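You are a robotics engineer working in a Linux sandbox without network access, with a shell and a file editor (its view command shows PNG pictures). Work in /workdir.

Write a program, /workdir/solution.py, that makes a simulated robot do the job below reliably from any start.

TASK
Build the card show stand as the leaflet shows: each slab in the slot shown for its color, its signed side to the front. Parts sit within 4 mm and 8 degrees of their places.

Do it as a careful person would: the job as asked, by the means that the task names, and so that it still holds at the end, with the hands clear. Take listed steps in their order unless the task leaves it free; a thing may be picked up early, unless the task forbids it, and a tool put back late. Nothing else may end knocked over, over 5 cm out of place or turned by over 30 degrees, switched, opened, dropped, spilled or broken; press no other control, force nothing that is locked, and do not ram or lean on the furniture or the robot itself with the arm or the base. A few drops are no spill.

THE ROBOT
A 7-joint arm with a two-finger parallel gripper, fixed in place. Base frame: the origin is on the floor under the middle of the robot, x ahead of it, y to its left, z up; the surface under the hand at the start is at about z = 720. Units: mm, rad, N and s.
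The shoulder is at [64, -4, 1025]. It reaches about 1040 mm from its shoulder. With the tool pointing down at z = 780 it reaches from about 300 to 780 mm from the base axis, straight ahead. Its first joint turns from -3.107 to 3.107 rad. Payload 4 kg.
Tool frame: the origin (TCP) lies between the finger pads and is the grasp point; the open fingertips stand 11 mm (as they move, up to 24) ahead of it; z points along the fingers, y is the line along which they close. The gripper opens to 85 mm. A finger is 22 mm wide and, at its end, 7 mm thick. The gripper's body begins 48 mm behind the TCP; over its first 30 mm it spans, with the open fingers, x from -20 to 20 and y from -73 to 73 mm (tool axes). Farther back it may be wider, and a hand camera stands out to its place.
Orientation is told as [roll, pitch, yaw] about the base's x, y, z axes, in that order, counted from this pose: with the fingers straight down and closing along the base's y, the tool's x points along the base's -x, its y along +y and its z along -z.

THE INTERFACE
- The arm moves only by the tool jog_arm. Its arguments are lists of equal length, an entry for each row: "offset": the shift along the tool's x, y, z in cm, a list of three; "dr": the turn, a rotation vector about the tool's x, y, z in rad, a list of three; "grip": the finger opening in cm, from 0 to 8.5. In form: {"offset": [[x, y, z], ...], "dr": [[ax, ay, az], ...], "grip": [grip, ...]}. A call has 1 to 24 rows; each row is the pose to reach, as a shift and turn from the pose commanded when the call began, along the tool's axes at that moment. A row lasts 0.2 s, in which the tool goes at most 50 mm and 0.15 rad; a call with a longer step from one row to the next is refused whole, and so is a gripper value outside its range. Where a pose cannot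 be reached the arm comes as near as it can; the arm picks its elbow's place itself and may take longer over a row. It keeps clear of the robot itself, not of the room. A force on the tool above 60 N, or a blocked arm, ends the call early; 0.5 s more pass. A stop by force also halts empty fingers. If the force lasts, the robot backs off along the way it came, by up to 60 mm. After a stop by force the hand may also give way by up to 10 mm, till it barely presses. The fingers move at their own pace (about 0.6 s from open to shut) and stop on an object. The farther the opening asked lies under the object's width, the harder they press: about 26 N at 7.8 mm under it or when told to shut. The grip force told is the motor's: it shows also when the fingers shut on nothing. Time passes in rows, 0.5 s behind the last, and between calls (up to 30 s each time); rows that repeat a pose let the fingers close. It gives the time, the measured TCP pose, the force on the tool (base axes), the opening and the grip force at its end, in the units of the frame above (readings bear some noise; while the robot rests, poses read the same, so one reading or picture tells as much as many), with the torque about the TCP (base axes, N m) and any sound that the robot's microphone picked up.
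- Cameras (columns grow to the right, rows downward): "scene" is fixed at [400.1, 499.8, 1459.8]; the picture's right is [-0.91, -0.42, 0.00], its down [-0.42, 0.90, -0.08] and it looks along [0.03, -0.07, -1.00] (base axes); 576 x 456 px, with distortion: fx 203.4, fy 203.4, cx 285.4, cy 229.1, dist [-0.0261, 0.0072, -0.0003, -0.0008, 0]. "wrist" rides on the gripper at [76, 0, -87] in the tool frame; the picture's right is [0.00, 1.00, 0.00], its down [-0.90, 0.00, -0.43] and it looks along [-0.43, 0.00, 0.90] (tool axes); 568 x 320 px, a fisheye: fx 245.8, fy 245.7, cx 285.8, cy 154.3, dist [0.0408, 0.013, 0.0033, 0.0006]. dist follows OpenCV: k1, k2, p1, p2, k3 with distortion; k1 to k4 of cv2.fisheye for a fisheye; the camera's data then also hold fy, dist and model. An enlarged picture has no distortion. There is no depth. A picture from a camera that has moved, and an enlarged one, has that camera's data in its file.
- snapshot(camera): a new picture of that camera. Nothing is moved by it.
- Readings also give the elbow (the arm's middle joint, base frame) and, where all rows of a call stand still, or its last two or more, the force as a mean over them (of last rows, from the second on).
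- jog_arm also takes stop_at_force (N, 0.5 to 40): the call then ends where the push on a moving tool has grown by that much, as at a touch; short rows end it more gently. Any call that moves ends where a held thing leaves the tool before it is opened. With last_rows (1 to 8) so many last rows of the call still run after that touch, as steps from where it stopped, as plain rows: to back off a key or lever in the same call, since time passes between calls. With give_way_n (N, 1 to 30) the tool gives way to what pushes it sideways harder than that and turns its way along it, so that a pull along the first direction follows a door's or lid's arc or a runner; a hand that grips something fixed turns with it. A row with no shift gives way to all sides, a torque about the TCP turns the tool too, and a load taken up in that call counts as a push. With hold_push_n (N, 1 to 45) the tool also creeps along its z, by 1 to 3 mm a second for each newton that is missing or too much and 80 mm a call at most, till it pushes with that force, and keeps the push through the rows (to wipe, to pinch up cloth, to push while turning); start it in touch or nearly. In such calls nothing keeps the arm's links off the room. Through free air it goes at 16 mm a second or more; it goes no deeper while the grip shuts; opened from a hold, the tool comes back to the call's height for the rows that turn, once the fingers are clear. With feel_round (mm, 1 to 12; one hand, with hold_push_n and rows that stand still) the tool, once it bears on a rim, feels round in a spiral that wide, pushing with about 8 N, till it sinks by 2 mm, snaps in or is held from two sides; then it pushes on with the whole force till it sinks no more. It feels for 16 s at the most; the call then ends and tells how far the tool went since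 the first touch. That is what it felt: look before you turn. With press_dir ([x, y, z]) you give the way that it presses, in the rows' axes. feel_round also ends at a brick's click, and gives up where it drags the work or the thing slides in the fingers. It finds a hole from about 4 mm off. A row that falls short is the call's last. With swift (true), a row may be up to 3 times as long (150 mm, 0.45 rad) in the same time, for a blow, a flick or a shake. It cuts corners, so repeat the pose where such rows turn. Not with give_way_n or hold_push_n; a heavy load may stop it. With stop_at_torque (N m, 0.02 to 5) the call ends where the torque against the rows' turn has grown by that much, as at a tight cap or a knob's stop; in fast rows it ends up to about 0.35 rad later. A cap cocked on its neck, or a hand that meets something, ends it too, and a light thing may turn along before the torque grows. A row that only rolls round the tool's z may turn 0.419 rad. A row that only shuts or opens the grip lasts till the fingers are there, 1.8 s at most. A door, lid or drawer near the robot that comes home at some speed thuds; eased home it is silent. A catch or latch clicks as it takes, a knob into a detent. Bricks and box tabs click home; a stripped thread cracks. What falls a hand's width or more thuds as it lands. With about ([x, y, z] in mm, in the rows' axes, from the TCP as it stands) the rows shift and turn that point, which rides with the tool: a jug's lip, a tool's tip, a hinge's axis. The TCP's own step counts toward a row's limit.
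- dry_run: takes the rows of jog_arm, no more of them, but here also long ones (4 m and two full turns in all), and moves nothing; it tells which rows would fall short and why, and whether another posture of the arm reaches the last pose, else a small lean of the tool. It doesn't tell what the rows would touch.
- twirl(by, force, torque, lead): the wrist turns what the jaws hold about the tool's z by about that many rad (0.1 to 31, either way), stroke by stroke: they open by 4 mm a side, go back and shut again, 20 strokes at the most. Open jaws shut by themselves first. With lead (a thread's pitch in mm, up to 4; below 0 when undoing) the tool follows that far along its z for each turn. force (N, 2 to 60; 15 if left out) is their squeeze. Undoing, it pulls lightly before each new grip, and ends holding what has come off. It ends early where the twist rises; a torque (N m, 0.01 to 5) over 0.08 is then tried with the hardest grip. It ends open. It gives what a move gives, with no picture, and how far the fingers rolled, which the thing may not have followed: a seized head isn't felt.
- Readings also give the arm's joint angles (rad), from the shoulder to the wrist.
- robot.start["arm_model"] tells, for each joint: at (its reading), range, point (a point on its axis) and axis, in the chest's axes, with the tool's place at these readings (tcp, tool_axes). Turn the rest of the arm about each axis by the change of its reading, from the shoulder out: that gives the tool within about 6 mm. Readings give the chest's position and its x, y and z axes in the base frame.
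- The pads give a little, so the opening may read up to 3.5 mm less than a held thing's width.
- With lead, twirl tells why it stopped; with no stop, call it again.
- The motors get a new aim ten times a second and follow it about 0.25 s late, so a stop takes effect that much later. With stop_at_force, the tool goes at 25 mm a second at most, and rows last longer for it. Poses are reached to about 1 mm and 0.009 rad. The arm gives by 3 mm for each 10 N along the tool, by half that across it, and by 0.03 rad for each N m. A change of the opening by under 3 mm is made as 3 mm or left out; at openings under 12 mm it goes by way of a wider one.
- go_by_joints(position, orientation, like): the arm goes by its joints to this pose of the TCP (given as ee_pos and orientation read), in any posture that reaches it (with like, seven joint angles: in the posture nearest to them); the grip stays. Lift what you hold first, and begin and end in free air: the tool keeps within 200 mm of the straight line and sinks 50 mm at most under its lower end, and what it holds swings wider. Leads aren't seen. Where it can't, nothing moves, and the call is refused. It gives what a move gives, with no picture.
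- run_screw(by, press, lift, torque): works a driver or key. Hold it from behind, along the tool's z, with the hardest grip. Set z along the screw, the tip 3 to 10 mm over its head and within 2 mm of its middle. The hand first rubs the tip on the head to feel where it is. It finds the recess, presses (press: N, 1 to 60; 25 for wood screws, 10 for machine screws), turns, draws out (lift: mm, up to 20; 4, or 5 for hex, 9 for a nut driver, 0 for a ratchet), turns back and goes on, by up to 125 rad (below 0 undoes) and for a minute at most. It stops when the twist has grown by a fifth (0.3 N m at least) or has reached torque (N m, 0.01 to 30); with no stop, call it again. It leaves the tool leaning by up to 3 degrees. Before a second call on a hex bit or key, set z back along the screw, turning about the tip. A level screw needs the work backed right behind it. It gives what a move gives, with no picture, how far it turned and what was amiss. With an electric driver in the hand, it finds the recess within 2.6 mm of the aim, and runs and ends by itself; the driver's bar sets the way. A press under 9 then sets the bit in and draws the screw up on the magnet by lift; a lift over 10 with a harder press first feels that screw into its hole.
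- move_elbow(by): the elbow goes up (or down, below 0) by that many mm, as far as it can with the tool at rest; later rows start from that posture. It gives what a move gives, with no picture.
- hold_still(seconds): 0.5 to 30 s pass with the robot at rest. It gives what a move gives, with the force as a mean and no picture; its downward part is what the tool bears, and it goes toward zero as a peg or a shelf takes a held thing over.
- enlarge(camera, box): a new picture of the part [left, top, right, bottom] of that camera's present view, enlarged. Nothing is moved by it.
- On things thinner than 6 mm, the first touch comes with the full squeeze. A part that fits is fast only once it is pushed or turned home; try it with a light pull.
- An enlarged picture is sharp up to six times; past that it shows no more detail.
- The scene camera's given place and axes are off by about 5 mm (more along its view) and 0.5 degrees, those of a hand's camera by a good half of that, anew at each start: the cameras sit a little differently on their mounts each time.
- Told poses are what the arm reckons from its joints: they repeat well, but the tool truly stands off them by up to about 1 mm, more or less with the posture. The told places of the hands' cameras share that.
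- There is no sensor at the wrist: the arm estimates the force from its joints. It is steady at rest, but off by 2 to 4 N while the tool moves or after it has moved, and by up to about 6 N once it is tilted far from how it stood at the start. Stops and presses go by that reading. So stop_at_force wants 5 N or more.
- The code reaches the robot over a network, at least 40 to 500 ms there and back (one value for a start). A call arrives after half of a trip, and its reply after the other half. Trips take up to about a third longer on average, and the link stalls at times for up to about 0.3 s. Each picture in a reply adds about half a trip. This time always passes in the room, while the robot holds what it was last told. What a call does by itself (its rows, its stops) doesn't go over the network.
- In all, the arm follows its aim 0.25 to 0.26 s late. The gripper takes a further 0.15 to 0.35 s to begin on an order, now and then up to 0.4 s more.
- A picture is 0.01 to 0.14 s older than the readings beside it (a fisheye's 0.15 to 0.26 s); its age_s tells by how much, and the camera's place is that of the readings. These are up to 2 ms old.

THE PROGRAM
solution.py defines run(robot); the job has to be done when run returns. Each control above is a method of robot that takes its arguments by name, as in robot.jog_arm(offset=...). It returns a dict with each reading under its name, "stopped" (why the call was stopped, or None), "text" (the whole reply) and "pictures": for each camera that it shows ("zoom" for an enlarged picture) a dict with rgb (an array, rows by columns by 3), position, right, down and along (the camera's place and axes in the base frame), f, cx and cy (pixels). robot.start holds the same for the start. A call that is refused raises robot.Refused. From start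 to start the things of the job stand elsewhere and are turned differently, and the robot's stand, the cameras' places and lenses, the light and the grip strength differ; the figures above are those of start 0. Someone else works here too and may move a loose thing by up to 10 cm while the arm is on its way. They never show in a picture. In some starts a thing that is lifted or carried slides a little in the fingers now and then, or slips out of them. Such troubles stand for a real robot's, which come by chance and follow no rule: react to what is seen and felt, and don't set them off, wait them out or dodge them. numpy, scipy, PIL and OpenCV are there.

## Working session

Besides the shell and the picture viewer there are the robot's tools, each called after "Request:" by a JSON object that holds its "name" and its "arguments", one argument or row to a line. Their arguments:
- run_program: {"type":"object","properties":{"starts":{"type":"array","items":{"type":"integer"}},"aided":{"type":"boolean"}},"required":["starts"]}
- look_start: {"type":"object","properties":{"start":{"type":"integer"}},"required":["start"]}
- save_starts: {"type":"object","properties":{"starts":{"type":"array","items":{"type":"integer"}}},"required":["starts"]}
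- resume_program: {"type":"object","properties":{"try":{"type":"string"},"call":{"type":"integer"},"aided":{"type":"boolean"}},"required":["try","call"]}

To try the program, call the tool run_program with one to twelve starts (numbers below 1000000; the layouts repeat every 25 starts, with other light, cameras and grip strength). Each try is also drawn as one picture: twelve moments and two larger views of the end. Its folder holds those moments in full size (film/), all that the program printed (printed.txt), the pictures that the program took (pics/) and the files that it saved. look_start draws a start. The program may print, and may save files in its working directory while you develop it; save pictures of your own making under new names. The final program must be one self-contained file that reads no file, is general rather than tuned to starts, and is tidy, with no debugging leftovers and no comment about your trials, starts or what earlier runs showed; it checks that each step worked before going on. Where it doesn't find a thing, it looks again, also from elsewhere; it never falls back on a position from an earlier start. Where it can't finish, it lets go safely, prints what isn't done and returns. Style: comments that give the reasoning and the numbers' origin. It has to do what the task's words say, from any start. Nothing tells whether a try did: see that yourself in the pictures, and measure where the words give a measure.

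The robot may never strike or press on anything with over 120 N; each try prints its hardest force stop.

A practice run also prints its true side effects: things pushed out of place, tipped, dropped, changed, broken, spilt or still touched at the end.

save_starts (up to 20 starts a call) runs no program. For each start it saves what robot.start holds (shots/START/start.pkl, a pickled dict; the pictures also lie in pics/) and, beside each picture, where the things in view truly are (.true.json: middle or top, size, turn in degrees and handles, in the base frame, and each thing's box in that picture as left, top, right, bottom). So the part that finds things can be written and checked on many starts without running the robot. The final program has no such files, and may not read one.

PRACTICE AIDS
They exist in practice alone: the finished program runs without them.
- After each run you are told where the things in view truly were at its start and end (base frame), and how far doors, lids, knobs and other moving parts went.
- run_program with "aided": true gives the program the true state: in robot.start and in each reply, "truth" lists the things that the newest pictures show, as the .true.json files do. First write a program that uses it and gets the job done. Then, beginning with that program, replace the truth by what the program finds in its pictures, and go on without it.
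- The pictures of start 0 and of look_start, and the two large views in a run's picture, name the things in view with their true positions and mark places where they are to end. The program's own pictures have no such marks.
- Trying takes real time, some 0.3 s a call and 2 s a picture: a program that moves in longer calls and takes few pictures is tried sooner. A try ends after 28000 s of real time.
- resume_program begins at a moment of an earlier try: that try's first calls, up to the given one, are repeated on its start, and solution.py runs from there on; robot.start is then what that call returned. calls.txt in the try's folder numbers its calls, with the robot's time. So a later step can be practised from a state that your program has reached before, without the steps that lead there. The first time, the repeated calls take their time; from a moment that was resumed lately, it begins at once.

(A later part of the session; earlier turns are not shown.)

```bash
cd /workdir && cat src/a_geom.py src/b_parts.py
```

```text
"""Builds the card show stand from its kit, in the order of the leaflet.

Every part is a small box model. The models are laid over the cameras' pictures
to find the parts, to see how they sit in the fingers and to check them once they
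are in place; the same boxes tell whether a grasp or a path is clear.
Units are mm, rad and N. A pose is a 4 x 4 matrix.
"""
import collections
import functools
import itertools
import re

import cv2
import numpy as np
from scipy.ndimage import gaussian_filter1d, map_coordinates
from scipy.spatial.transform import Rotation

# ----------------------------------------------------------------------------
# Poses
# ----------------------------------------------------------------------------
X, Y, Z = np.eye(3)
inv = np.linalg.inv
norm = np.linalg.norm


def frame(at=(0, 0, 0), turn=(0, 0, 0)):
    """The pose with this origin and this rotation vector."""
    pose = np.eye(4)
    pose[:3, :3] = Rotation.from_rotvec(np.array(turn, float)).as_matrix()
    pose[:3, 3] = at
    return pose


def put(pose, points):
    """Points given in a pose's axes, in its parent's axes."""
    return np.asarray(points, float) @ pose[:3, :3].T + pose[:3, 3]


def shifted(pose, by):
    return frame(by) @ pose


def turned(pose, turn, about):
    """The pose after a turn about a point, both given in the parent's axes."""
    return frame(about, turn) @ frame(-np.asarray(about, float)) @ pose


def turn_of(pose):
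    return Rotation.from_matrix(pose[:3, :3]).as_rotvec()


def heading(vector):
    return np.arctan2(vector[1], vector[0])


def wrap(angle):
    return (angle + np.pi) % (2 * np.pi) - np.pi


def dot(a, b):
    """Along the last axis."""
    return np.einsum("...i,...i->...", a, b)


def unit(vectors):
    return vectors / (np.sqrt(dot(vectors, vectors))[..., None] + 1e-12)


def between(a, b, share):
    """The pose that share of the way from a to b."""
    step = inv(a) @ b
    return a @ frame(step[:3, 3] * share, turn_of(step) * share)


# ----------------------------------------------------------------------------
# Solids made of boxes
# ----------------------------------------------------------------------------
class Solid:
    """A set of boxes, each a pose and three half sizes."""

    def __init__(self, boxes=()):
        self.poses = np.array([b[0] for b in boxes], float).reshape(-1, 4, 4)
        self.halves = np.array([b[1] for b in boxes], float).reshape(-1, 3)
        self._dots = None

    def at(self, pose):
        moved = Solid(list(zip(pose @ self.poses, self.halves)))
        if self._dots is not None:
            moved._dots = put(pose, self._dots)
        return moved

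    def __add__(self, other):
        both = Solid(list(zip(self.poses, self.halves)) + list(zip(other.poses, other.halves)))
        both._dots = np.vstack([self.dots(), other.dots()])
        return both

    def dots(self):
        """Points along all edges: boxes first touch with a corner or an edge."""
        if self._dots is None:
            found = [np.zeros((0, 3))]
            for pose, half in zip(self.poses, self.halves):
                gap = 3.0 if half.min() < 16 else 8.0
                for axis in range(3):
                    count = int(np.ceil(2 * half[axis] / gap)) + 1
                    for signs in itertools.product((-1, 1), repeat=2):
                        line = np.tile(np.insert(signs, axis, 0) * half, (count, 1))
                        line[:, axis] = np.linspace(-half[axis], half[axis], count)
                        found.append(put(pose, line))
            self._dots = np.vstack(found)
        return self._dots

    def local(self, points):
        """The points in every box's own axes: boxes x points x 3."""
        return (points[None] - self.poses[:, None, :3, 3]) @ self.poses[:, :3, :3]

    def distance(self, points):
        """From each point to the nearest box; below 0 inside."""
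        if not len(self.halves) or not len(points):
            return np.full(len(points), np.inf)
        out = np.abs(self.local(points)) - self.halves[:, None]
        return (norm(np.maximum(out, 0), axis=2) + np.minimum(out.max(2), 0)).min(0)

    def near(self, low, high):
        """Those of the boxes that reach into this upright block of space."""
        span = np.einsum("bij,bj->bi", np.abs(self.poses[:, :3, :3]), self.halves)
        middle = self.poses[:, :3, 3]
        keep = np.all((middle + span > low) & (middle - span < high), axis=1)
        return Solid(list(zip(self.poses[keep], self.halves[keep])))

    def gap(self, other, enough=30.0):
        """The clearance between two solids, counted up to `enough`."""
        least = enough
        for a, b in ((self, other), (other, self)):
            if not len(a.halves) or not len(b.halves):
                break
            dots = a.dots()
            dots = dots[np.all((dots > b.dots().min(0) - enough) & (dots < b.dots().max(0) + enough), 1)]
            if not len(dots):
                continue
            b, dots = b.near(dots.min(0) - enough, dots.max(0) + enough), np.ascontiguousarray(dots.T)
            for pose, half in zip(b.poses, b.halves):
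                out = np.abs(pose[:3, :3].T @ (dots - pose[:3, 3:])) - half[:, None]
                most = out.max(0)
                close = most < max(least, 0)
                if close.any():
                    apart = norm(np.maximum(out[:, close], 0), axis=0) + np.minimum(most[close], 0)
                    least = min(least, apart.min())
        return least

    def depth(self, eye, points, grow=0.0):
        """How far the ray from the eye through each point gets, as a share of the way to it."""
        if not len(self.halves) or not len(points):
            return np.full(len(points), np.inf)
        start = self.local(eye[None])
        way = self.local(points) - start + 1e-9
        half = self.halves[:, None] + grow
        a, b = (-half - start) / way, (half - start) / way
        enter, leave = np.minimum(a, b).max(2), np.maximum(a, b).min(2)
        return np.where((enter < leave) & (leave > 0), enter, np.inf).min(0)

    def hides(self, eye, points, grow=0.0):
        """Which points lie behind a box, seen from the eye."""
        return self.depth(eye, points, grow) < 1


def box(x, y, z):
    """An upright box from three ranges; a single number stands for +- that much."""
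    low, high = np.array([(-r, r) if np.isscalar(r) else r for r in (x, y, z)], float).T
    return frame((low + high) / 2), (high - low) / 2


# ----------------------------------------------------------------------------
# The hand
# ----------------------------------------------------------------------------
CAMERA_AT = np.array([76.0, 0.0, -87.0])      # in the tool's axes, as specified
FULL_OPEN = 85.0


def linkage(width):
    """Fingertip z and the (y, z) of a finger's joints at this opening.

    Each finger rides on a parallelogram. Its link lengths give the specified
    outline: tips 11 mm (open) to 24 mm (shut) ahead of the TCP, y up to 73 mm.
    """
    inward = (FULL_OPEN - width) / 2
    forward = np.sqrt(57.5 ** 2 - (37 - inward) ** 2) - 44
    swing = np.arctan2(37, 44) - np.arctan2(37 - inward, 44 + forward)
    knuckle = (30.6 + 31.7 * np.cos(swing - 0.117), -83.5 + 31.7 * np.sin(swing - 0.117))
    outer = (68.2 - inward, forward - 40.0)
    inner = (50.2 - inward, forward - 33.5)
    return 11.0 + forward, knuckle, outer, inner


def link(a, b, side, half_x, radius):
    """The box round a link from a to b. Its ends are round, so they count half."""
    a, b = np.array([0, side * a[0], a[1]]), np.array([0, side * b[0], b[1]])
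    lean = np.arctan2(-(b - a)[1], (b - a)[2])
    return frame((a + b) / 2, X * lean), (half_x, radius, norm(b - a) / 2 + radius / 2)


_hands = {}


def hand(width):
    """The gripper, its camera and the wrist, in the tool's axes."""
    width = int(round(np.clip(width, 0, FULL_OPEN)))
    if width not in _hands:
        tip, knuckle, outer, inner = linkage(width)
        # Measured on side views: palm, body, wrist, the camera with its bracket,
        # the wrist's own camera housing and the plug box on the far side.
        boxes = [box(15, 22, (-66, -48)), box(16, 42, (-96, -66)), box(37, 38, (-150, -96)),
                 box(46, 46, (-330, -150)), box((62, 98), 18, (-116, -80)),
                 box((30, 66), 8, (-127, -100)), box((30, 82), 52, (-190, -130)),
                 box((-55, -30), 19, (-122, -80))]
        for side in (-1, 1):
            pad = sorted((side * width / 2, side * (width / 2 + 7)))
            back = sorted((side * (width / 2 + 7), side * (width / 2 + 13.5)))
            boxes += [box(11, pad, (tip - 37.5, tip)), box(7.5, back, (tip - 42, tip - 6)),
                      link(inner, outer, side, 13.5, 6), link(outer, knuckle, side, 13.5, 6),
                      link(knuckle, (30.6, -83.5), side, 13.5, 6),
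                      link(inner, (13.2, -77.5), side, 19.5, 6)]
        _hands[width] = Solid(boxes)
        _hands[width].dots()
    return _hands[width]


# ----------------------------------------------------------------------------
# The kit. Sizes were measured with the hand camera. In every part x runs along
# the stand, y from its front to its back and z up.
# ----------------------------------------------------------------------------
TABLE = 720.0
BASE_TOP, FOAM_TOP, RACK_TOP = TABLE + 24, TABLE + 20, TABLE + 28
POST_X, SLOT_X, ROW = 103.0, 44.0, 58.0       # holes and slots from the middle; row pitch
TALL, SHORT = 115.0, 50.0                     # posts, from shoulder to shoulder
FOOT, TENON, CHAMFER = 15.0, 18.0, 1.2        # their lower and upper tenons
RAIL_HIGH, SLOT_DEEP, SLAB_HIGH, CAP = 22.0, 15.0, 136.0, 28.0
SLOT, RACK_SLOT, RACK_DEEP = (81.5, 7.5), (84.0, 8.0), 22.0
RACK_SLOTS = list(itertools.product((-52, 52), (-65, 0, 65)))

# Hues in degrees, with the table's wood balanced to TABLE_RGB, and how far they stray.
TABLE_RGB = np.array([200.0, 172.0, 120.0])
HUES = {"red": (354, 13), "orange": (24, 11), "yellow": (50, 11), "green": (135, 35),
        "blue": (220, 20), "purple": (272, 25), "walnut": (13, 13), "oak": (37, 14)}


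class Shape:
    """A kind of part: the room that it takes and the edges that a camera can see."""

    def __init__(self, kind, colour, stands=0.0, depth=0.0, tip=0.0):
        """stands: its z in the kit. depth: of its joint. tip: the z that enters first."""
        self.kind, self.colour = kind, colour
        self.stands, self.depth, self.tip = stands, depth, Z * tip
        self.boxes, self.opaque, self.holes, self.samples = [], [], [], []

    def edge(self, a, b, first, second, gap, radius=0.0, rim=False, faint=0):
        """Samples along an edge; first and second are the normals of its faces.

        faint is 1 for an edge that does not always show, 2 for one of clear plastic.
        """
        count = max(4, int(norm(b - a) / gap))
        margin = min(0.2, 2.5 / norm(b - a))
        number = len(self.samples)
        for share in np.linspace(margin, 1 - margin, count):
            self.samples.append([*(a + (b - a) * share), *unit(b - a), *first, *second,
                                 radius, rim, faint, number])

    def block(self, x, y, z, gap, radius=0.0, skip=(), faint=0):
        """Adds a box. Edges of the faces in skip, as (axis, sign), adjoin another box."""
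        pose, half = box(x, y, z)
        self.boxes.append((pose, half))
        if not faint:
            self.opaque.append((pose, half - 0.3 * radius - 0.15))
        axes = np.eye(3)
        for along in range(3):
            i, j = [k for k in range(3) if k != along]
            for si, sj in itertools.product((-1, 1), repeat=2):
                if (i, si) not in skip and (j, sj) not in skip:
                    middle = pose[:3, 3] + si * half[i] * axes[i] + sj * half[j] * axes[j]
                    reach = half[along] * axes[along]
                    self.edge(middle - reach, middle + reach, si * axes[i], sj * axes[j],
                              gap, radius, faint=faint)
        return self

    def hole(self, x, y, z, size, face=Z, faint=0):
        """Adds a hole, whose rim shows as a step into the dark."""
        middle = np.array([x, y, z], float)
        self.holes.append((frame(middle), (size[0] / 2, size[1] / 2, RACK_DEEP)))
        for out, along, far, long in ((X, Y, *size), (Y, X, *size[::-1])):
            for sign in (-1, 1):
                side = middle + sign * out * far / 2
                self.edge(side - along * long / 2, side + along * long / 2, face, -sign * out,
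                          5.0, rim=True, faint=faint)
        return self

    def done(self):
        table = np.array(self.samples, float)
        self.point, self.tangent, self.first, self.second = np.split(table[:, :12], 4, axis=1)
        self.radius, self.rim, self.faint = table[:, 12], table[:, 13] > 0, table[:, 14] > 0
        self.clear, self.edge_number = table[:, 14] > 1, table[:, 15].astype(int)
        self.solid, self.body = Solid(self.boxes), Solid(self.opaque)
        dots = self.solid.dots()
        self.low, self.high = dots.min(0), dots.max(0)
        self.middle = (self.low + self.high) / 2
        # The first box is the coloured bulk of the part.
        self.core, self.half = self.boxes[0][0][:3, 3], self.boxes[0][1]
        return self


def base_shape():
    """Origin: the middle of its top."""
    shape = Shape("base", "walnut", BASE_TOP).block(125, 85, (-24, 0), 9, skip=[(2, -1)])
    for side in (-1, 1):
        shape.hole(side * SLOT_X, -ROW, 0, SLOT)
        for y in (0, ROW):
            shape.hole(side * POST_X, y, 0, (12.7, 12.7))
    return shape.done()


def rack_shape():
    """The white block in which the slabs come. Origin: the middle of its top."""
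    shape = Shape("tray", "pale", RACK_TOP).block(105, 95, (-28, 0), 9, skip=[(2, -1)])
    for x, y in RACK_SLOTS:
        shape.hole(x, y, 0, RACK_SLOT, faint=1)
    return shape.done()


def foam_shape():
    """The grey block that bears the posts and rails. Origin: the middle of its top."""
    return Shape("tray", "pale", FOAM_TOP).block(128, 95, (-20, 0), 9, skip=[(2, -1)]).done()


def post_shape(length):
    """Origin: the middle of its lower shoulder. A tenon's outline ends at its chamfer."""
    shape = Shape("post", "oak", FOAM_TOP, FOOT, -FOOT).block(10, 10, (0, length), 3, radius=1.0)
    shape.block(4, 4, (length, length + TENON - CHAMFER), 2.5, skip=[(2, -1)])
    return shape.block(6, 6, (CHAMFER - FOOT, 0), 2.5, skip=[(2, 1)]).done()


def rail_shape():
    """Origin: the middle of its underside. The end holes go right through."""
    shape = Shape("rail", "walnut", FOAM_TOP, TENON).block(119, 15, (0, RAIL_HIGH), 6)
    for side in (-1, 1):
        shape.hole(side * SLOT_X, 0, RAIL_HIGH, SLOT)
        shape.hole(side * POST_X, 0, RAIL_HIGH, (8.8, 8.8))
        shape.hole(side * POST_X, 0, 0, (8.8, 8.8), face=-Z)
    return shape.done()


def slab_shape(colour):
    """Origin: the middle of its foot. A coloured cap, the card, its clear case; signed side -y."""
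    shape = Shape("slab", colour, RACK_TOP - RACK_DEEP, SLOT_DEEP)
    shape.block(40, 3.2, (SLAB_HIGH - CAP, SLAB_HIGH), 3, radius=0.8)
    shape.block(31.75, 0.2, (16.5, 105.5), 6, skip=[(2, 1)], faint=1)
    return shape.block(40, 3, (0, SLAB_HIGH - CAP), 8, skip=[(2, 1)], faint=2).done()


def assembly(members):
    """One shape out of the base and what is built on it, each with its pose in the whole."""
    shape = Shape("base", "walnut", BASE_TOP)
    for member, pose in members:
        shape.boxes += [(pose @ p, half) for p, half in member.boxes]
        shape.opaque += [(pose @ p, half) for p, half in member.opaque]
        table = np.array(member.samples, float)
        table[:, :12] = (table[:, :12].reshape(-1, 4, 3) @ pose[:3, :3].T).reshape(-1, 12)
        table[:, :3] += pose[:3, 3]
        table[:, 15] += len(shape.samples)
        shape.samples += table.tolist()
    return shape.done()


def upright(pose):
    return bool(pose[2, 2] > 0.98)


def spins(count):
    """So many even turns about a part's own z."""
    return [frame(turn=Z * 2 * np.pi * k / count) for k in range(count)]


def symmetries(shape):
    """The turns that leave a part looking the same."""
    return spins({"post": 4, "rail": 2}.get(shape.kind, 1))


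class Seat:
    """A place for a part: its pose in the axes of what carries it, and the turns that also do.

    depth is that of its joint, or 0 on a plain top.
    """

    def __init__(self, carrier, place, turns, depth=0.0, cost=0.0):
        self.carrier, self.place, self.turns, self.depth, self.cost = carrier, place, turns, depth, cost

    def pose(self):
        return self.carrier.pose @ self.place


class Part:
    """One thing of the kit, and where it belongs on its carrier."""

    def __init__(self, name, shape, carrier=None, place=(0, 0, 0), needs=()):
        self.name, self.shape, self.needs = name, shape, [carrier, *needs]
        self.seat = Seat(carrier, frame(place), symmetries(shape), shape.depth)
        self.pose = None          # where it was last seen
        self.built = shape.kind == "base"
        self.side_known = True
        self.attempts = 0

    def solid(self):
        return self.shape.solid.at(self.pose)

    def offset(self, pose=None):
        """The part's pose in the axes of its place in the stand."""
        return inv(self.seat.pose()) @ (self.pose if pose is None else pose)


def kit():
    """The base, and the other parts in the order of the leaflet's steps."""
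    base, rail = Part("base", base_shape()), rail_shape()
    parts, rows = [], []
    for size, row, length, y in (("tall", "top", TALL, ROW), ("short", "middle", SHORT, 0)):
        post = post_shape(length)
        parts += [Part(f"{side} {size} post", post, base, (x, y, 0))
                  for side, x in (("left", -POST_X), ("right", POST_X))]
        parts.append(Part(f"{row} rail", rail, base, (0, y, length), parts[-2:]))
        rows.append((parts[-1], 0, RAIL_HIGH))
    # The leaflet's colour key, from the back row to the front row, left to right.
    key = (("orange", "purple"), ("green", "blue"), ("red", "yellow"))
    for colours, (carrier, y, top) in zip(key, rows + [(base, -ROW, 0)]):
        parts += [Part(f"{colour} slab", slab_shape(colour), carrier, (x, y, top - SLOT_DEEP))
                  for colour, x in zip(colours, (-SLOT_X, SLOT_X))]
    return base, parts
```

```bash
cd /workdir && cat src/d_motion.py
```

```text
# ----------------------------------------------------------------------------
# What the arm can reach, and paths
# ----------------------------------------------------------------------------
SHOULDER = np.array([60.0, 0.0, 1025.0])      # these four follow from the arm's model
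UPPER_ARM, FOREARM, WRIST = 421.0, 314.0, 309.0
DOWN = frame(turn=Y * np.pi)                  # the tool at orientation [0, 0, 0]


class Trouble(Exception):
    """A step has not worked out. The part is then looked for and tried anew."""


def tool_at(at, yaw=0.0, tilt=0.0):
    """The tool pointing down with its camera opposite the heading `yaw`.

    The tilt is about the closing line; above 0 the camera looks more steeply down.
    """
    return frame(at, Z * yaw) @ DOWN @ frame(turn=Y * tilt)


def elbow_for(tool):
    """The elbow's highest place for this pose of the tool, its axis, and the wrist's place."""
    way = put(tool, -Z * WRIST) - SHOULDER
    lift = np.arccos(np.clip((UPPER_ARM ** 2 + way @ way - FOREARM ** 2) / (2 * UPPER_ARM * norm(way)), -1, 1))
    axis = unit(np.cross(Z, way))
    upper_arm = UPPER_ARM * (np.cos(lift) * unit(way) + np.sin(lift) * np.cross(unit(way), axis))
    return SHOULDER + upper_arm, axis, SHOULDER + way


def posture(tool):
    """With the elbow up: shoulder to wrist in mm, the wrist's bend, and joints 7 and 5."""
    elbow, elbow_axis, wrist = elbow_for(tool)
    far, forearm = norm(wrist - SHOULDER), unit(wrist - elbow)
    # The wrist bends backward rather than turn round.
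    hinge = np.cross(forearm, tool[:3, 2])
    hinge *= 1 if hinge @ elbow_axis > 0 else -1
    return (far, np.arccos(forearm @ tool[:3, 2]), wrap(heading(hinge @ tool[:3, :3]) + np.pi / 2),
            np.arctan2(hinge @ np.cross(elbow_axis, forearm), hinge @ elbow_axis))


def excess(tool):
    """Below 0 the pose is in easy reach; at 1 the arm is stretched or its wrist bent right in.

    The wrist reaches 735 mm and bends by 2.04 rad.
    """
    far, bend = posture(tool)[:2]
    return max((far - 718) / 10, (bend - 1.9) / 0.07)


def reachable(tool):
    """The elbow folds to 243 mm, and the last joint ends at 3.05 rad."""
    far, _, roll, _ = posture(tool)
    return excess(tool) <= 1 and far > 270 and abs(roll) < 3.02


def within_reach(tool, tip, allowed):
    """The pose, leaned toward the robot about the tip (tool axes) till its excess is allowed."""
    if excess(tool) <= allowed:
        return tool
    about = put(tool, tip)
    axis = unit(np.cross(about - SHOULDER, put(tool, -Z * WRIST) - SHOULDER))
    low, high = 0.0, 1.0
    for _ in range(10):
        lean = (low + high) / 2
        low, high = (lean, high) if excess(turned(tool, axis * lean, about)) > allowed else (low, lean)
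    return turned(tool, axis * high, about)


def straight(tool, tip, shift):
    """The way from a pose on which the tip makes this shift, as a function of 0 to 1."""
    allowed = max(excess(tool), 0)
    return lambda share: within_reach(shifted(tool, shift * share), tip, allowed)


def column(tool, tip, rise):
    return straight(tool, tip, Z * rise)


def stretch(way, start, end):
    return lambda share: way(start + (end - start) * share)


def swing(a, b, tip, joints):
    """The way from a to b on an arc round the robot, as a function of 0 to 1.

    The hand turns that way round on which the last joint does not meet its stop.
    """
    def numbers(tool):
        lean = np.cross(-Z, tool[:3, 2])
        lean = unit(lean) * np.arctan2(norm(lean), -tool[2, 2])
        x, y, z = put(tool, tip) - SHOULDER
        yaw = heading(-(frame(turn=-lean) @ tool)[:3, 0])
        return np.array([np.hypot(x, y), np.arctan2(y, x), z, yaw, *lean])

    first, change = numbers(a), numbers(b) - numbers(a)
    # Joints 5 and 7 together twist the hand, and joint 3 takes over some of it.
    now = joints[6] + joints[4] + 0.5 * joints[2]
    now += wrap(sum(posture(a)[2:]) - now)
    expected = sum(posture(b)[2:]) - now + change[1]
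    change[3] = expected + wrap(change[3] - expected)
    allowed = max(excess(a), excess(b), 0)

    def way(share):
        radius, bearing, z, yaw, *lean = first + change * share
        at = SHOULDER + [radius * np.cos(bearing), radius * np.sin(bearing), z]
        return within_reach(frame(at, lean) @ tool_at((0, 0, 0), yaw) @ frame(-tip), tip, allowed)
    return way


def line(a, b):
    return lambda share: between(a, b, share)


def stride(a, b, shift, turn):
    """The step from a to b as a multiple of the allowed shift or turn."""
    step = inv(a) @ b
    return max(norm(step[:3, 3]) / shift, norm(turn_of(step)) / turn)


def samples(way, shift=10.0, turn=0.06, eased=False):
    """Poses along a way, no farther apart than this. Eased, they start and end slowly."""
    count = max(1, int(np.ceil(stride(way(0), way(1), shift, turn))))
    while True:
        shares = np.linspace(0, 1, count + 1)
        if eased:
            speed = np.minimum(1, np.minimum(np.arange(count) + 1, count - np.arange(count)) / 2.5)
            shares = np.r_[0, np.cumsum(speed)] / speed.sum()
        poses = [way(share) for share in shares]
        worst = max(stride(p, q, shift, turn) for p, q in zip(poses, poses[1:]))
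        if worst <= 1:
            return poses
        if count > 400:
            raise Trouble("no smooth path")
        count = int(count * min(worst, 2)) + 1


def route(start, goal, moving, tip, room, joints):
    """Up, across and down, at the lowest height that passes everything by 25 mm."""
    heights = np.array([put(pose, tip)[2] for pose in (start, goal)])
    height = heights.max()
    margin = 25.0
    while height < 1300:
        up, down = column(start, tip, height - heights[0]), column(goal, tip, height - heights[1])
        across = swing(up(1), down(1), tip, joints)
        if all(moving.at(pose).gap(room, margin) >= margin for pose in samples(across, 25, 0.15)):
            return [up, across, stretch(down, 1, 0)]
        height += 15
    raise Trouble("no clear path")


# ----------------------------------------------------------------------------
# The arm
# ----------------------------------------------------------------------------
class Arm:
    """Moves the tool. Rows count from the pose last commanded, so that pose is kept here."""

    def __init__(self, robot):
        self.robot = robot
        self.read(robot.start)
        self.aim, self.opening = self.pose, min(self.width, FULL_OPEN)
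        camera = robot.start["pictures"]["wrist"]
        axes = np.array([camera["right"], camera["down"], camera["along"]], float).T
        self.mount = inv(self.pose) @ frame(camera["position"], Rotation.from_matrix(axes).as_rotvec())
        self.gain = None

    def read(self, reply):
        turn = Rotation.from_euler("xyz", reply["orientation"]).as_rotvec()
        self.pose = frame(reply["ee_pos"], turn) @ DOWN
        self.width, self.force = reply["width"], np.array(reply["force"], float)
        self.joints, self.elbow = reply["joint angles"], reply["elbow"]
        self.stopped, self.fell_short = reply["stopped"], "out of reach" in reply["text"]

    def call(self, control, **arguments):
        try:
            return getattr(self.robot, control)(**arguments)
        except self.robot.Refused as refusal:
            raise Trouble(f"{control} was refused ({refusal})") from refusal

    def rows(self, poses):
        steps = inv(self.aim) @ np.array(poses)
        return {"offset": (steps[:, :3, 3] / 10).tolist(), "dr": [turn_of(step).tolist() for step in steps],
                "grip": [self.opening / 10] * len(steps)}

    def can_go(self, *ways):
        """Asks the robot whether it can follow the ways from its present posture."""
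        poses = [pose for way in ways for pose in samples(way, 60.0, 0.3)[1:]]
        reply = self.call("dry_run", **self.rows(poses[::-(1 + len(poses) // 24)][::-1]))
        return not re.search(r"row \d", str(reply.get("would fall short")))

    def follow(self, poses, rest=2, **options):
        """Runs through the poses and rests at the last. False if the call was cut short."""
        poses = list(poses) + [poses[-1]] * rest
        # At most 20 rows, so that no call turns by more than half a turn.
        for part in np.array_split(np.array(poses), 1 + (len(poses) - 1) // 20):
            rows = self.rows(part)
            self.read(self.call("jog_arm", **rows, **options))
            turning = norm(rows["dr"], axis=1).max() > 0.004
            self.aim = part[-1]
            if self.stopped or stride(self.aim, self.pose, 6.0, 0.035) > (1 if self.fell_short else 4):
                self.aim = self.pose if turning else shifted(self.aim, (self.pose - self.aim)[:3, 3])
                if "left the tool" in (self.stopped or ""):
                    raise Trouble("the part slipped out of the fingers")
                return False
        return True

    def go(self, *ways):
        """Follows the ways through free air, at 200 mm/s at most."""
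        poses = [self.aim] + [pose for way in ways if stride(way(0), way(1), 0.02, 1e-4) > 1
                              for pose in samples(way, 40.0, 0.14, eased=True)[1:]]
        if len(poses) == 1 or self.follow(poses[1:]):
            return
        why = self.stopped or "out of reach"
        if not self.stopped:
            # From a joint's stop, the one sure way is back.
            passed = poses[:1 + np.argmin([stride(pose, self.pose, 40.0, 0.14) for pose in poses])]
            self.follow(samples(line(self.aim, passed[-1]), 40.0, 0.14) + passed[::-1])
        raise Trouble(f"a move was cut short ({why})")

    def raise_elbow(self):
        """As the hand turns, the elbow swings out and sinks, toward the things on the table."""
        sunk = elbow_for(self.aim)[0][2] - self.elbow[2]
        if sunk > 40:
            self.read(self.call("move_elbow", by=float(sunk - 10)))

    def untwist(self):
        """Takes up the plain posture, with the elbow up, at the present pose of the tool."""
        bearing, (_, bend, roll, _) = heading(self.aim[:3, 3]), posture(self.aim)
        angles = Rotation.from_matrix((self.aim @ inv(DOWN))[:3, :3]).as_euler("xyz")
        self.read(self.call("go_by_joints", position=self.aim[:3, 3].tolist(), orientation=angles.tolist(),
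                            like=[bearing, 0.2, 0, np.pi - 0.2 - bend, 0, bend, roll]))
        self.aim = self.pose

    def feel(self, way, force, step=5.0):
        """Follows a way slowly. False if it met that much force."""
        return self.follow(samples(way, step, 0.03)[1:], rest=1, stop_at_force=force)

    def settle(self, tip, at):
        """Brings the tip (tool axes) onto a point, by shifts alone.

        The wrist's joints stick by up to 0.005 rad, so small turns would not be followed.
        """
        for _ in range(3):
            miss = at - put(self.pose, tip)
            if norm(miss[:2]) < 0.25 and abs(miss[2]) < 0.6:
                break
            self.follow([shifted(self.aim, miss * 0.9)], rest=1)

    def grip(self, opening):
        self.opening = float(np.clip(opening, 0, FULL_OPEN))
        self.follow([self.aim], rest=1)

    def look(self, points=None, box=None):
        """An enlarged picture from the hand camera: of a box, or of these points."""
        if box is None:
            seen = put(inv(self.pose @ self.mount), points)
            off = np.hypot(seen[:, 0], seen[:, 1])[:, None] + 1e-9
            pixels = seen[:, :2] / off * np.arctan2(off, seen[:, 2:]) * 250 + [286, 154]
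            # Beyond this frame an enlargement is stretched too much to be of use.
            pixels = np.clip(pixels, [110, 8], [460, 312])
            low, high = pixels.min(0) - 8, pixels.max(0) + 8
            size = np.clip((high - low).max(), 90, 318)
            low = np.clip((low + high - size) / 2, 0, np.array([567, 319]) - size)
            box = [*low, *(low + size)]
        picture = self.call("enlarge", camera="wrist", box=[int(v) for v in box])["pictures"]["zoom"]
        return View(picture, self.mount, self.pose, self.width, self.gain)
```

```bash
cd /workdir && cat src/e_plan.py
```

```text
# ----------------------------------------------------------------------------
# Choosing grasps and ways to put a part in. A grasp is the tool's pose in the
# part's axes. Each choice has a cost, and the least wins.
# ----------------------------------------------------------------------------
LOOK_RISE = 65.0          # from this far above a grasp the fingers are clear of the part
LIFT_OUT = 28.0           # the rack's slots, the deepest, hold 22 mm
HOVER = 10.0              # over a joint's mouth for the last look
STRADDLE = 12.0           # the opening that leaves a slab free but within 1.2 degrees
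LEAST_GAP = 3.0           # the hand's model is good to about 2 mm
PAD_HALF, PAD_LONG = 11.0, 37.5


def fingertip(width):
    return Z * linkage(width)[0]


def width_of(shape, grasp):
    """How wide a part is between the fingers."""
    return 2 * shape.half[np.abs(grasp[:3, 1]).argmax()]


def by_faces(shape, grasp):
    return shape.kind == "slab" and bool(width_of(shape, grasp) < STRADDLE)


def strain(*tools):
    """A cost for coming near the arm's limits; infinite beyond them, or with the hand near level."""
    if not all(tool[2, 2] < -0.4 and reachable(tool) for tool in tools):
        return np.inf
    far, bend, roll, _ = np.abs([posture(tool) for tool in tools]).T
    # A nearly straight wrist has to swing far for a small turn of the hand.
    over = [(far - 700) / 80, (330 - far) / 100, 2 * (bend - 1.8), 0.5 - bend, 2 * (roll - 2.7)]
    return np.maximum(over, 0).max(1).sum()


def tightest(way, moving, room, enough=8.0, too_little=-np.inf):
    """The least gap along a way between a solid (tool axes) and the room or the table."""
    least = enough
    for pose in samples(way, 12.0, 0.1):
        solid = moving.at(pose)
        least = min(least, solid.gap(room, max(least, 1)), solid.dots()[:, 2].min() - TABLE)
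        if least < too_little:
            break
    return least


def squeeze(room, *sweeps):
    """A cost for passing closer than 8 mm on these (way, solid); infinite under LEAST_GAP."""
    least = 8.0
    for way, moving in sweeps:
        least = tightest(way, moving, room, least, LEAST_GAP)
        if least < LEAST_GAP:
            return np.inf
    return 0.08 * (8 - least)


def cheapest(options):
    """Of (rough cost, function that gives a further cost and a result), the best cost and result.

    The further cost takes long to work out, so it is asked for only where it can matter.
    """
    best = (np.inf, None)
    for rough, work_out in sorted(options, key=lambda option: option[0]):
        if rough >= best[0]:
            break
        cost, result = work_out()
        if rough + cost < best[0]:
            best = (rough + cost, result)
    return best


def standing_grasps(shape):
    """Grasps from above on an upright part. Tilts are for reach and to pass other parts."""
    # How far the fingertips reach down over the part. Deep holds are the safest,
    # shallow ones lift the knuckles over its neighbours.
    overlaps = {"post": {36: 0, 29: 0.1}, "slab": {36: 0, CAP: 0.04, 20: 0.12, 14: 0.35},
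                "rail": {18: 0, 15: 0.12, 12: 0.3, 9: 0.5}}[shape.kind]
    top, pads = shape.core[2] + shape.half[2], fingertip(2 * shape.half[1]) - 12 * Z
    yaws = np.arange(0, 4, 1 if shape.kind == "post" else 2) * np.pi / 2
    for (overlap, cost), yaw, tilt in itertools.product(overlaps.items(), yaws, np.arange(-7, 8) / 10):
        # With the camera tilted too steeply over the part, its foot is out of sight.
        yield (cost + abs(tilt) + 1.5 * max(0, tilt - 0.25),
               tool_at(Z * (top - overlap + 12), yaw, tilt) @ frame(-pads))


def fallen_grasps(shape, pose):
    """Grasps all over a part that lies or leans in any way.

    The hand tilts by up to 1 rad, as it has to share the turn that stands the part up.
    """
    slab = shape.kind == "slab"
    middle, half = (shape.middle, shape.high - shape.middle) if slab else (shape.core, shape.half)
    down = -pose[2, :3]
    pad = np.array(list(itertools.product(np.arange(0.5 - PAD_HALF, PAD_HALF), [0],
                                          np.arange(0.5 - PAD_LONG, 0))))     # square millimetres
    for across, closing in enumerate(np.eye(3)):
        if 2 * half[across] > FULL_OPEN or abs(down[across]) > 0.75:
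            continue
        inward = unit(down - closing * down[across])
        sites = itertools.product(*([0] if k == across or h < 16 else
                                    np.linspace(12 - h, h - 12, 3 + 2 * int(h // 45))
                                    for k, h in enumerate(half)))
        for site, side, tilt in itertools.product(sites, (closing, -closing), np.arange(-5, 6) / 5):
            # The pads' lowest corner stays off what the part lies on; by little for a flat slab.
            below = ((half - np.sign(inward) * site) / (np.abs(inward) + 1e-6)).min()
            for sink in {min(below - (0.7 if below < 5 else 2.5), most) for most in (20, 10, 2)}:
                tips = frame(middle + site + inward * (sink - PAD_HALF * abs(np.sin(tilt))))
                tips[:3, :3] = np.c_[np.cross(side, inward), side, inward]
                tips = tips @ frame(turn=Y * tilt)
                touching = put(tips, pad) - middle
                touching = touching[np.all(np.abs(touching) < half, axis=1)]
                if len(touching) >= 25:
                    # A small patch far from the part's middle lets it swivel.
                    lever = norm(touching.mean(0)) * (3 if shape.kind == "rail" else 1)
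                    yield (0.5 * abs(tilt) + (6 + 0.04 * lever) / np.sqrt(len(touching)),
                           tips @ frame(-fingertip(2 * half[across])))


class Placing:
    """A way to put a held part in a seat: turned by `spin` and leaning to the front by `roll`.

    The rows of the stand are 58 mm apart and the hand's knuckles stand out by 62 mm,
    so a part in front of a higher one has to go in leaning.
    """

    def __init__(self, shape, seat, spin, roll, grasp):
        self.shape, self.seat, self.spin, self.roll = shape, seat, spin, roll
        # A leaning part goes in only as far as the play of its joint allows (0.8 mm in a
        # rail's holes, 1.5 mm in a slot). It slides down the rest when it is let go.
        play = 1.1 if shape.kind == "slab" else 0.8
        self.depth = min(seat.depth, CHAMFER + play / (abs(roll) + 1e-9))
        self.guided, self.last_roll = by_faces(shape, grasp), 0.0
        self.opening = (STRADDLE if self.guided else
                        min(width_of(shape, grasp) + (4 if roll else 14), FULL_OPEN))

    def pose(self, depth):
        """The part's pose when it is this deep in its joint (below 0: over it)."""
        target = self.seat.pose()
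        pose = shifted(target, Z * (self.seat.depth - depth))
        about = put(pose, self.shape.tip + Z * max(depth, 0) / 2)
        return turned(pose, target[:3, 0] * self.roll, about) @ self.spin

    def parting(self, grasp):
        """The tool's pose from which it goes straight up after letting go.

        A slab left leaning by over 2.5 degrees would fall against the side of its slot. So
        the parted fingers slide up to its last 7 mm and guide its top over the slot.
        """
        if not self.guided:
            return self.pose(self.depth) @ grasp
        target = self.seat.pose()
        tool, top = target @ self.spin @ grasp, put(target, Z * (SLAB_HIGH - 7))
        tool = shifted(tool, Z * (top - put(tool, fingertip(STRADDLE)))[2])
        # It rests on the finger toward which it leans, 2.75 mm off their middle.
        tool = shifted(tool, target[:3, 1] * np.clip(45 * self.roll, -1.8, 1.8))
        return turned(tool, target[:3, 0] * self.last_roll, top)


def placings(part, seats, grasp, room):
    """The options for putting a part that is held like this in a seat, for `cheapest`."""
    shape, tip = part.shape, put(inv(grasp), part.shape.tip)

    def work_out(placing, inside, hover):
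        opened = hand(placing.opening)
        loaded = hand(width_of(shape, grasp)) + shape.solid.at(inv(grasp))
        # On a plain top the fingertips come nearer to it than to anything else.
        inside = shifted(inside, Z * LEAST_GAP * (not placing.depth))
        cost = squeeze(room, (line(inside, hover), opened))
        if cost == np.inf:
            return cost, None
        best = (np.inf, 0.0)
        for placing.last_roll in (0, 0.09, -0.09, 0.17) if placing.guided else [0]:
            parting = placing.parting(grasp) if placing.guided else inside
            more = abs(placing.last_roll) + strain(parting)
            if more < best[0]:
                more += squeeze(room, (line(inside, parting), opened),
                                (column(parting, fingertip(placing.opening), 110), opened))
                best = min(best, (more, placing.last_roll))
        placing.last_roll = best[1]
        # A neighbour right under the camera hides the slot.
        hidden = room.hides(put(hover, CAMERA_AT), put(hover, tip[None]) + Z * 5)[0]
        return max(cost, best[0], squeeze(room, (column(hover, tip, 160), loaded))) + 0.4 * hidden, placing

    for seat in seats:
        rolls = [0]
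        if seat is part.seat:
            # Only a hold by its faces leaves room for a slab's neighbour and can guide it.
            rolls = {"post": [0], "rail": [0, 0.04, -0.04, 0.14, 0.17, 0.2],
                     "slab": [0, 0.04, -0.04, 0.06, 0.08, -0.08, 0.11] * by_faces(shape, grasp)}[shape.kind]
        for spin in seat.turns:
            for roll in rolls if (seat.pose() @ spin @ grasp)[2, 2] < -0.4 else []:
                placing = Placing(shape, seat, spin, roll, grasp)
                inside, hover = placing.pose(placing.depth) @ grasp, placing.pose(-HOVER) @ grasp
                rough = seat.cost + 3 * abs(roll) + strain(inside, hover)
                if rough < np.inf:
                    yield rough, functools.partial(work_out, placing, inside, hover)


def plain_seats(shape, lyings, tops, room):
    """Free places on these tops where a part can lie so that it is easy to take again."""
    seats = []
    for lying, yaw in itertools.product(lyings, np.arange(12) * np.pi / 6):
        options = []
        for top, x, y in itertools.product(tops, (-70, 0, 70), (-50, 0, 50)):
            place = frame((x, y, 0), Z * yaw) @ lying @ frame(-shape.middle)
            dots = put(place, shape.solid.dots())
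            if np.any(np.abs([x, y]) + 0.35 * np.ptp(dots[:, :2], axis=0) > top.shape.half[:2]):
                continue
            seat = Seat(top, shifted(place, -Z * dots[:, 2].min()), symmetries(shape))
            pose = seat.pose()
            # A post or slab that lies is next taken at a slant from its top end, a rail from above.
            if shape.kind == "rail":
                tool = min((tool_at(put(pose, shape.middle) + Z * 25, heading(pose[:3, 1]) + a)
                            for a in (-np.pi / 2, np.pi / 2)), key=strain)
            else:
                at = put(pose, Z * (shape.high[2] - 30)) + Z * 20
                tool = tool_at(at, heading(pose[:3, 2]), 0.8) @ frame(-Z * 12)
            seat.cost = strain(tool) + norm([x, y]) / 300

            def work_out(seat=seat, pose=pose, tool=tool):
                free = shape.solid.at(shifted(pose, Z * 12)).gap(room) > 11
                return squeeze(room, (column(tool, Z * 12, 100), hand(FULL_OPEN))) if free else np.inf, seat
            options.append((seat.cost, work_out))
        seats.append(cheapest(options)[1])
    return [seat for seat in seats if seat]


def sideways(pose):
    """Level directions: those along a part's own axes, and twelve more."""
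    own = [sign * unit(axis * (X + Y)) for axis in pose[:3, :3].T if abs(axis[2]) < 0.7 for sign in (1, -1)]
    return own + [spin[:3, 0] for spin in spins(12)]


def way_out(part, room):
    """The shifts that free a part, and the least gap as it rises from there.

    A part in a hole comes out along its own axis; one under a rail has to come out sideways.
    The shifts are None for a part that is hemmed in.
    """
    pose, solid = part.pose, part.shape.solid
    lifts = [[way * LIFT_OUT] for way in [pose[:3, 2]] * upright(pose) + [Z]]
    slides = [[Z * rise, (side + Z * slope) * far] for far, rise, slope, side
              in itertools.product((20, 45, 80, 120), (4, 0.5), (1, 0), sideways(pose))]
    touching = min(tightest(line(pose, pose), solid, room), 0) - 1.5
    for shifts in lifts + slides:
        stops = [shifted(pose, by) for by in np.cumsum([0 * Z] + shifts, axis=0)]
        if all(tightest(line(a, b), solid, room, 1) > touching for a, b in zip(stops, stops[1:])):
            gap = tightest(line(stops[-1], shifted(stops[-1], Z * 280)), solid, room)
            if gap > -1.5:
                return shifts, gap
    return None, 0.0


Grip = collections.namedtuple("Grip", "grasp opening approach shifts")


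def plan_grip(part, seat_lists, room, failed):
    """The grip that serves best both where the part is and where it goes; None if none does.

    seat_lists yields lists of seats, the most useful first. Tool poses near those in
    `failed` cost more, so that a new attempt differs from the last.
    """
    shape, pose = part.shape, part.pose
    shifts, gap = way_out(part, room)
    grasps = list(standing_grasps(shape)) if upright(pose) else []

    def pick_up(grasp):
        tool, width, tip = pose @ grasp, width_of(shape, grasp), put(inv(grasp), shape.tip)
        # The fingertips come nearer to what the part lies on than to anything else.
        raised, freed = shifted(tool, Z * LEAST_GAP), shifted(tool, sum(shifts))
        for (more, play), (extra, approach) in itertools.product(
                ((0, 20), (0.3, 8)), ((0, Z * LOOK_RISE), (0.3, -tool[:3, 2] * 90))):
            opening = min(width + play, FULL_OPEN)
            opened, inward = hand(opening), straight(raised, fingertip(opening), approach)
            cost = squeeze(room, (inward, opened), (column(inward(1), fingertip(opening), 65), opened))
            if cost < np.inf and tightest(inward, opened, part.solid(), 1) > 0.5:
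                rising = column(freed, tip, 130)
                cost += squeeze(room, (line(raised, freed), hand(width)), (rising, hand(width)))
                if tightest(rising, shape.solid.at(inv(grasp)), room) < min(gap - 1, LEAST_GAP):
                    break
                return cost + more + extra, Grip(grasp, opening, approach, shifts)
        return np.inf, None

    def work_out(grasp, options):
        key = grasp.tobytes()
        if key not in picks:
            picks[key] = pick_up(grasp)
        cost, grip = picks[key]
        if cost < np.inf:
            cost += cheapest(options)[0] - min(option[0] for option in options)
        return cost, grip

    def choices(grasps, seats):
        for cost, grasp in grasps:
            tool = pose @ grasp
            cost += strain(tool, shifted(tool, sum(shifts)))
            options = list(placings(part, seats, grasp, room)) if cost < np.inf else []
            if options:
                cost += 0.7 * sum(stride(tool, other, 15, 0.3) < 1 for other in failed)
                yield cost + min(option[0] for option in options), functools.partial(work_out, grasp, options)

    picks = {}
    for seats in seat_lists if shifts else []:
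        for some in (grasps, fallen_grasps(shape, pose)):
            grip = cheapest(choices(some, seats))[1]
            if grip:
                return grip
    return None


def plan_push(part, room, failed):
    """How the shut fingers can push a part that can't be gripped nearer and into the open.

    Returns the tool's poses behind the part and at the end of the push, or None.
    """
    shape, pose, solid, shut = part.shape, part.pose, part.solid(), hand(0)
    middle, half = put(pose, shape.middle), shape.high - shape.middle
    aims = put(pose, shape.middle + 0.6 * np.vstack([0 * half, np.diag(half)[half > 16], -np.diag(half)[half > 16]]))
    # Between the things that stand on the table there is surely table.
    table = cv2.convexHull(np.vstack([room.dots(), solid.dots()])[:, :2].astype(np.float32))

    def work_out(first, last):
        # The fingertips come nearer to what the part lies on than to anything else.
        start, end = shifted(first, Z * LEAST_GAP), shifted(last, Z * LEAST_GAP)
        down = column(start, fingertip(0), 150)
        cost = squeeze(room, (line(end, start), shut), (down, shut))
        return cost if cost == np.inf or tightest(down, shut, solid, 2) > 1 else np.inf, (first, last)

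    def touches(shift):
        behind, along = middle - shift * 1000, unit(shift)
        for spot in behind + (aims - behind) * solid.depth(behind, aims)[:, None]:
            # A push beside the part's middle turns it more than it shifts it.
            cost = norm(np.cross(spot - middle, along)) / 60
            spot = np.r_[spot[:2], max(spot[2] - 8, solid.dots()[:, 2].min() + 1.5)] - along * 18
            for yaw, tilt in itertools.product(heading(along) + np.arange(8) * np.pi / 4, np.arange(-3, 4) / 3):
                first = tool_at(spot, yaw, tilt) @ frame(X * PAD_HALF * np.sign(tilt) - fingertip(0))
                last = shifted(first, shift + along * 8)
                again = sum(stride(first, other, 15, 0.6) < 1 for other in failed)
                yield (cost + again + 0.5 * abs(tilt) + strain(first, last),
                       functools.partial(work_out, first, last))

    options = []
    for side, far in itertools.product(sideways(pose), (40, 90)):
        shift = side * far
        if cv2.pointPolygonTest(table, tuple((middle + shift)[:2]), True) > 20:
            jam = -min(tightest(line(shifted(pose, Z * 3), shifted(pose, shift + Z * 3)), shape.solid, room), 0)
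            above = solid.dots()[::10] + shift + Z * np.array([45, 90, 135])[:, None, None]
            cramped = 45 - min(room.distance(above.reshape(-1, 3)).min(), 45)
            remote = max(norm((middle + shift)[:2]) - 650, 0)
            options.append((jam / 3 + cramped / 20 + remote / 40 + far / 300,
                            lambda shift=shift: cheapest(touches(shift))))
    return cheapest(options)[1]
```

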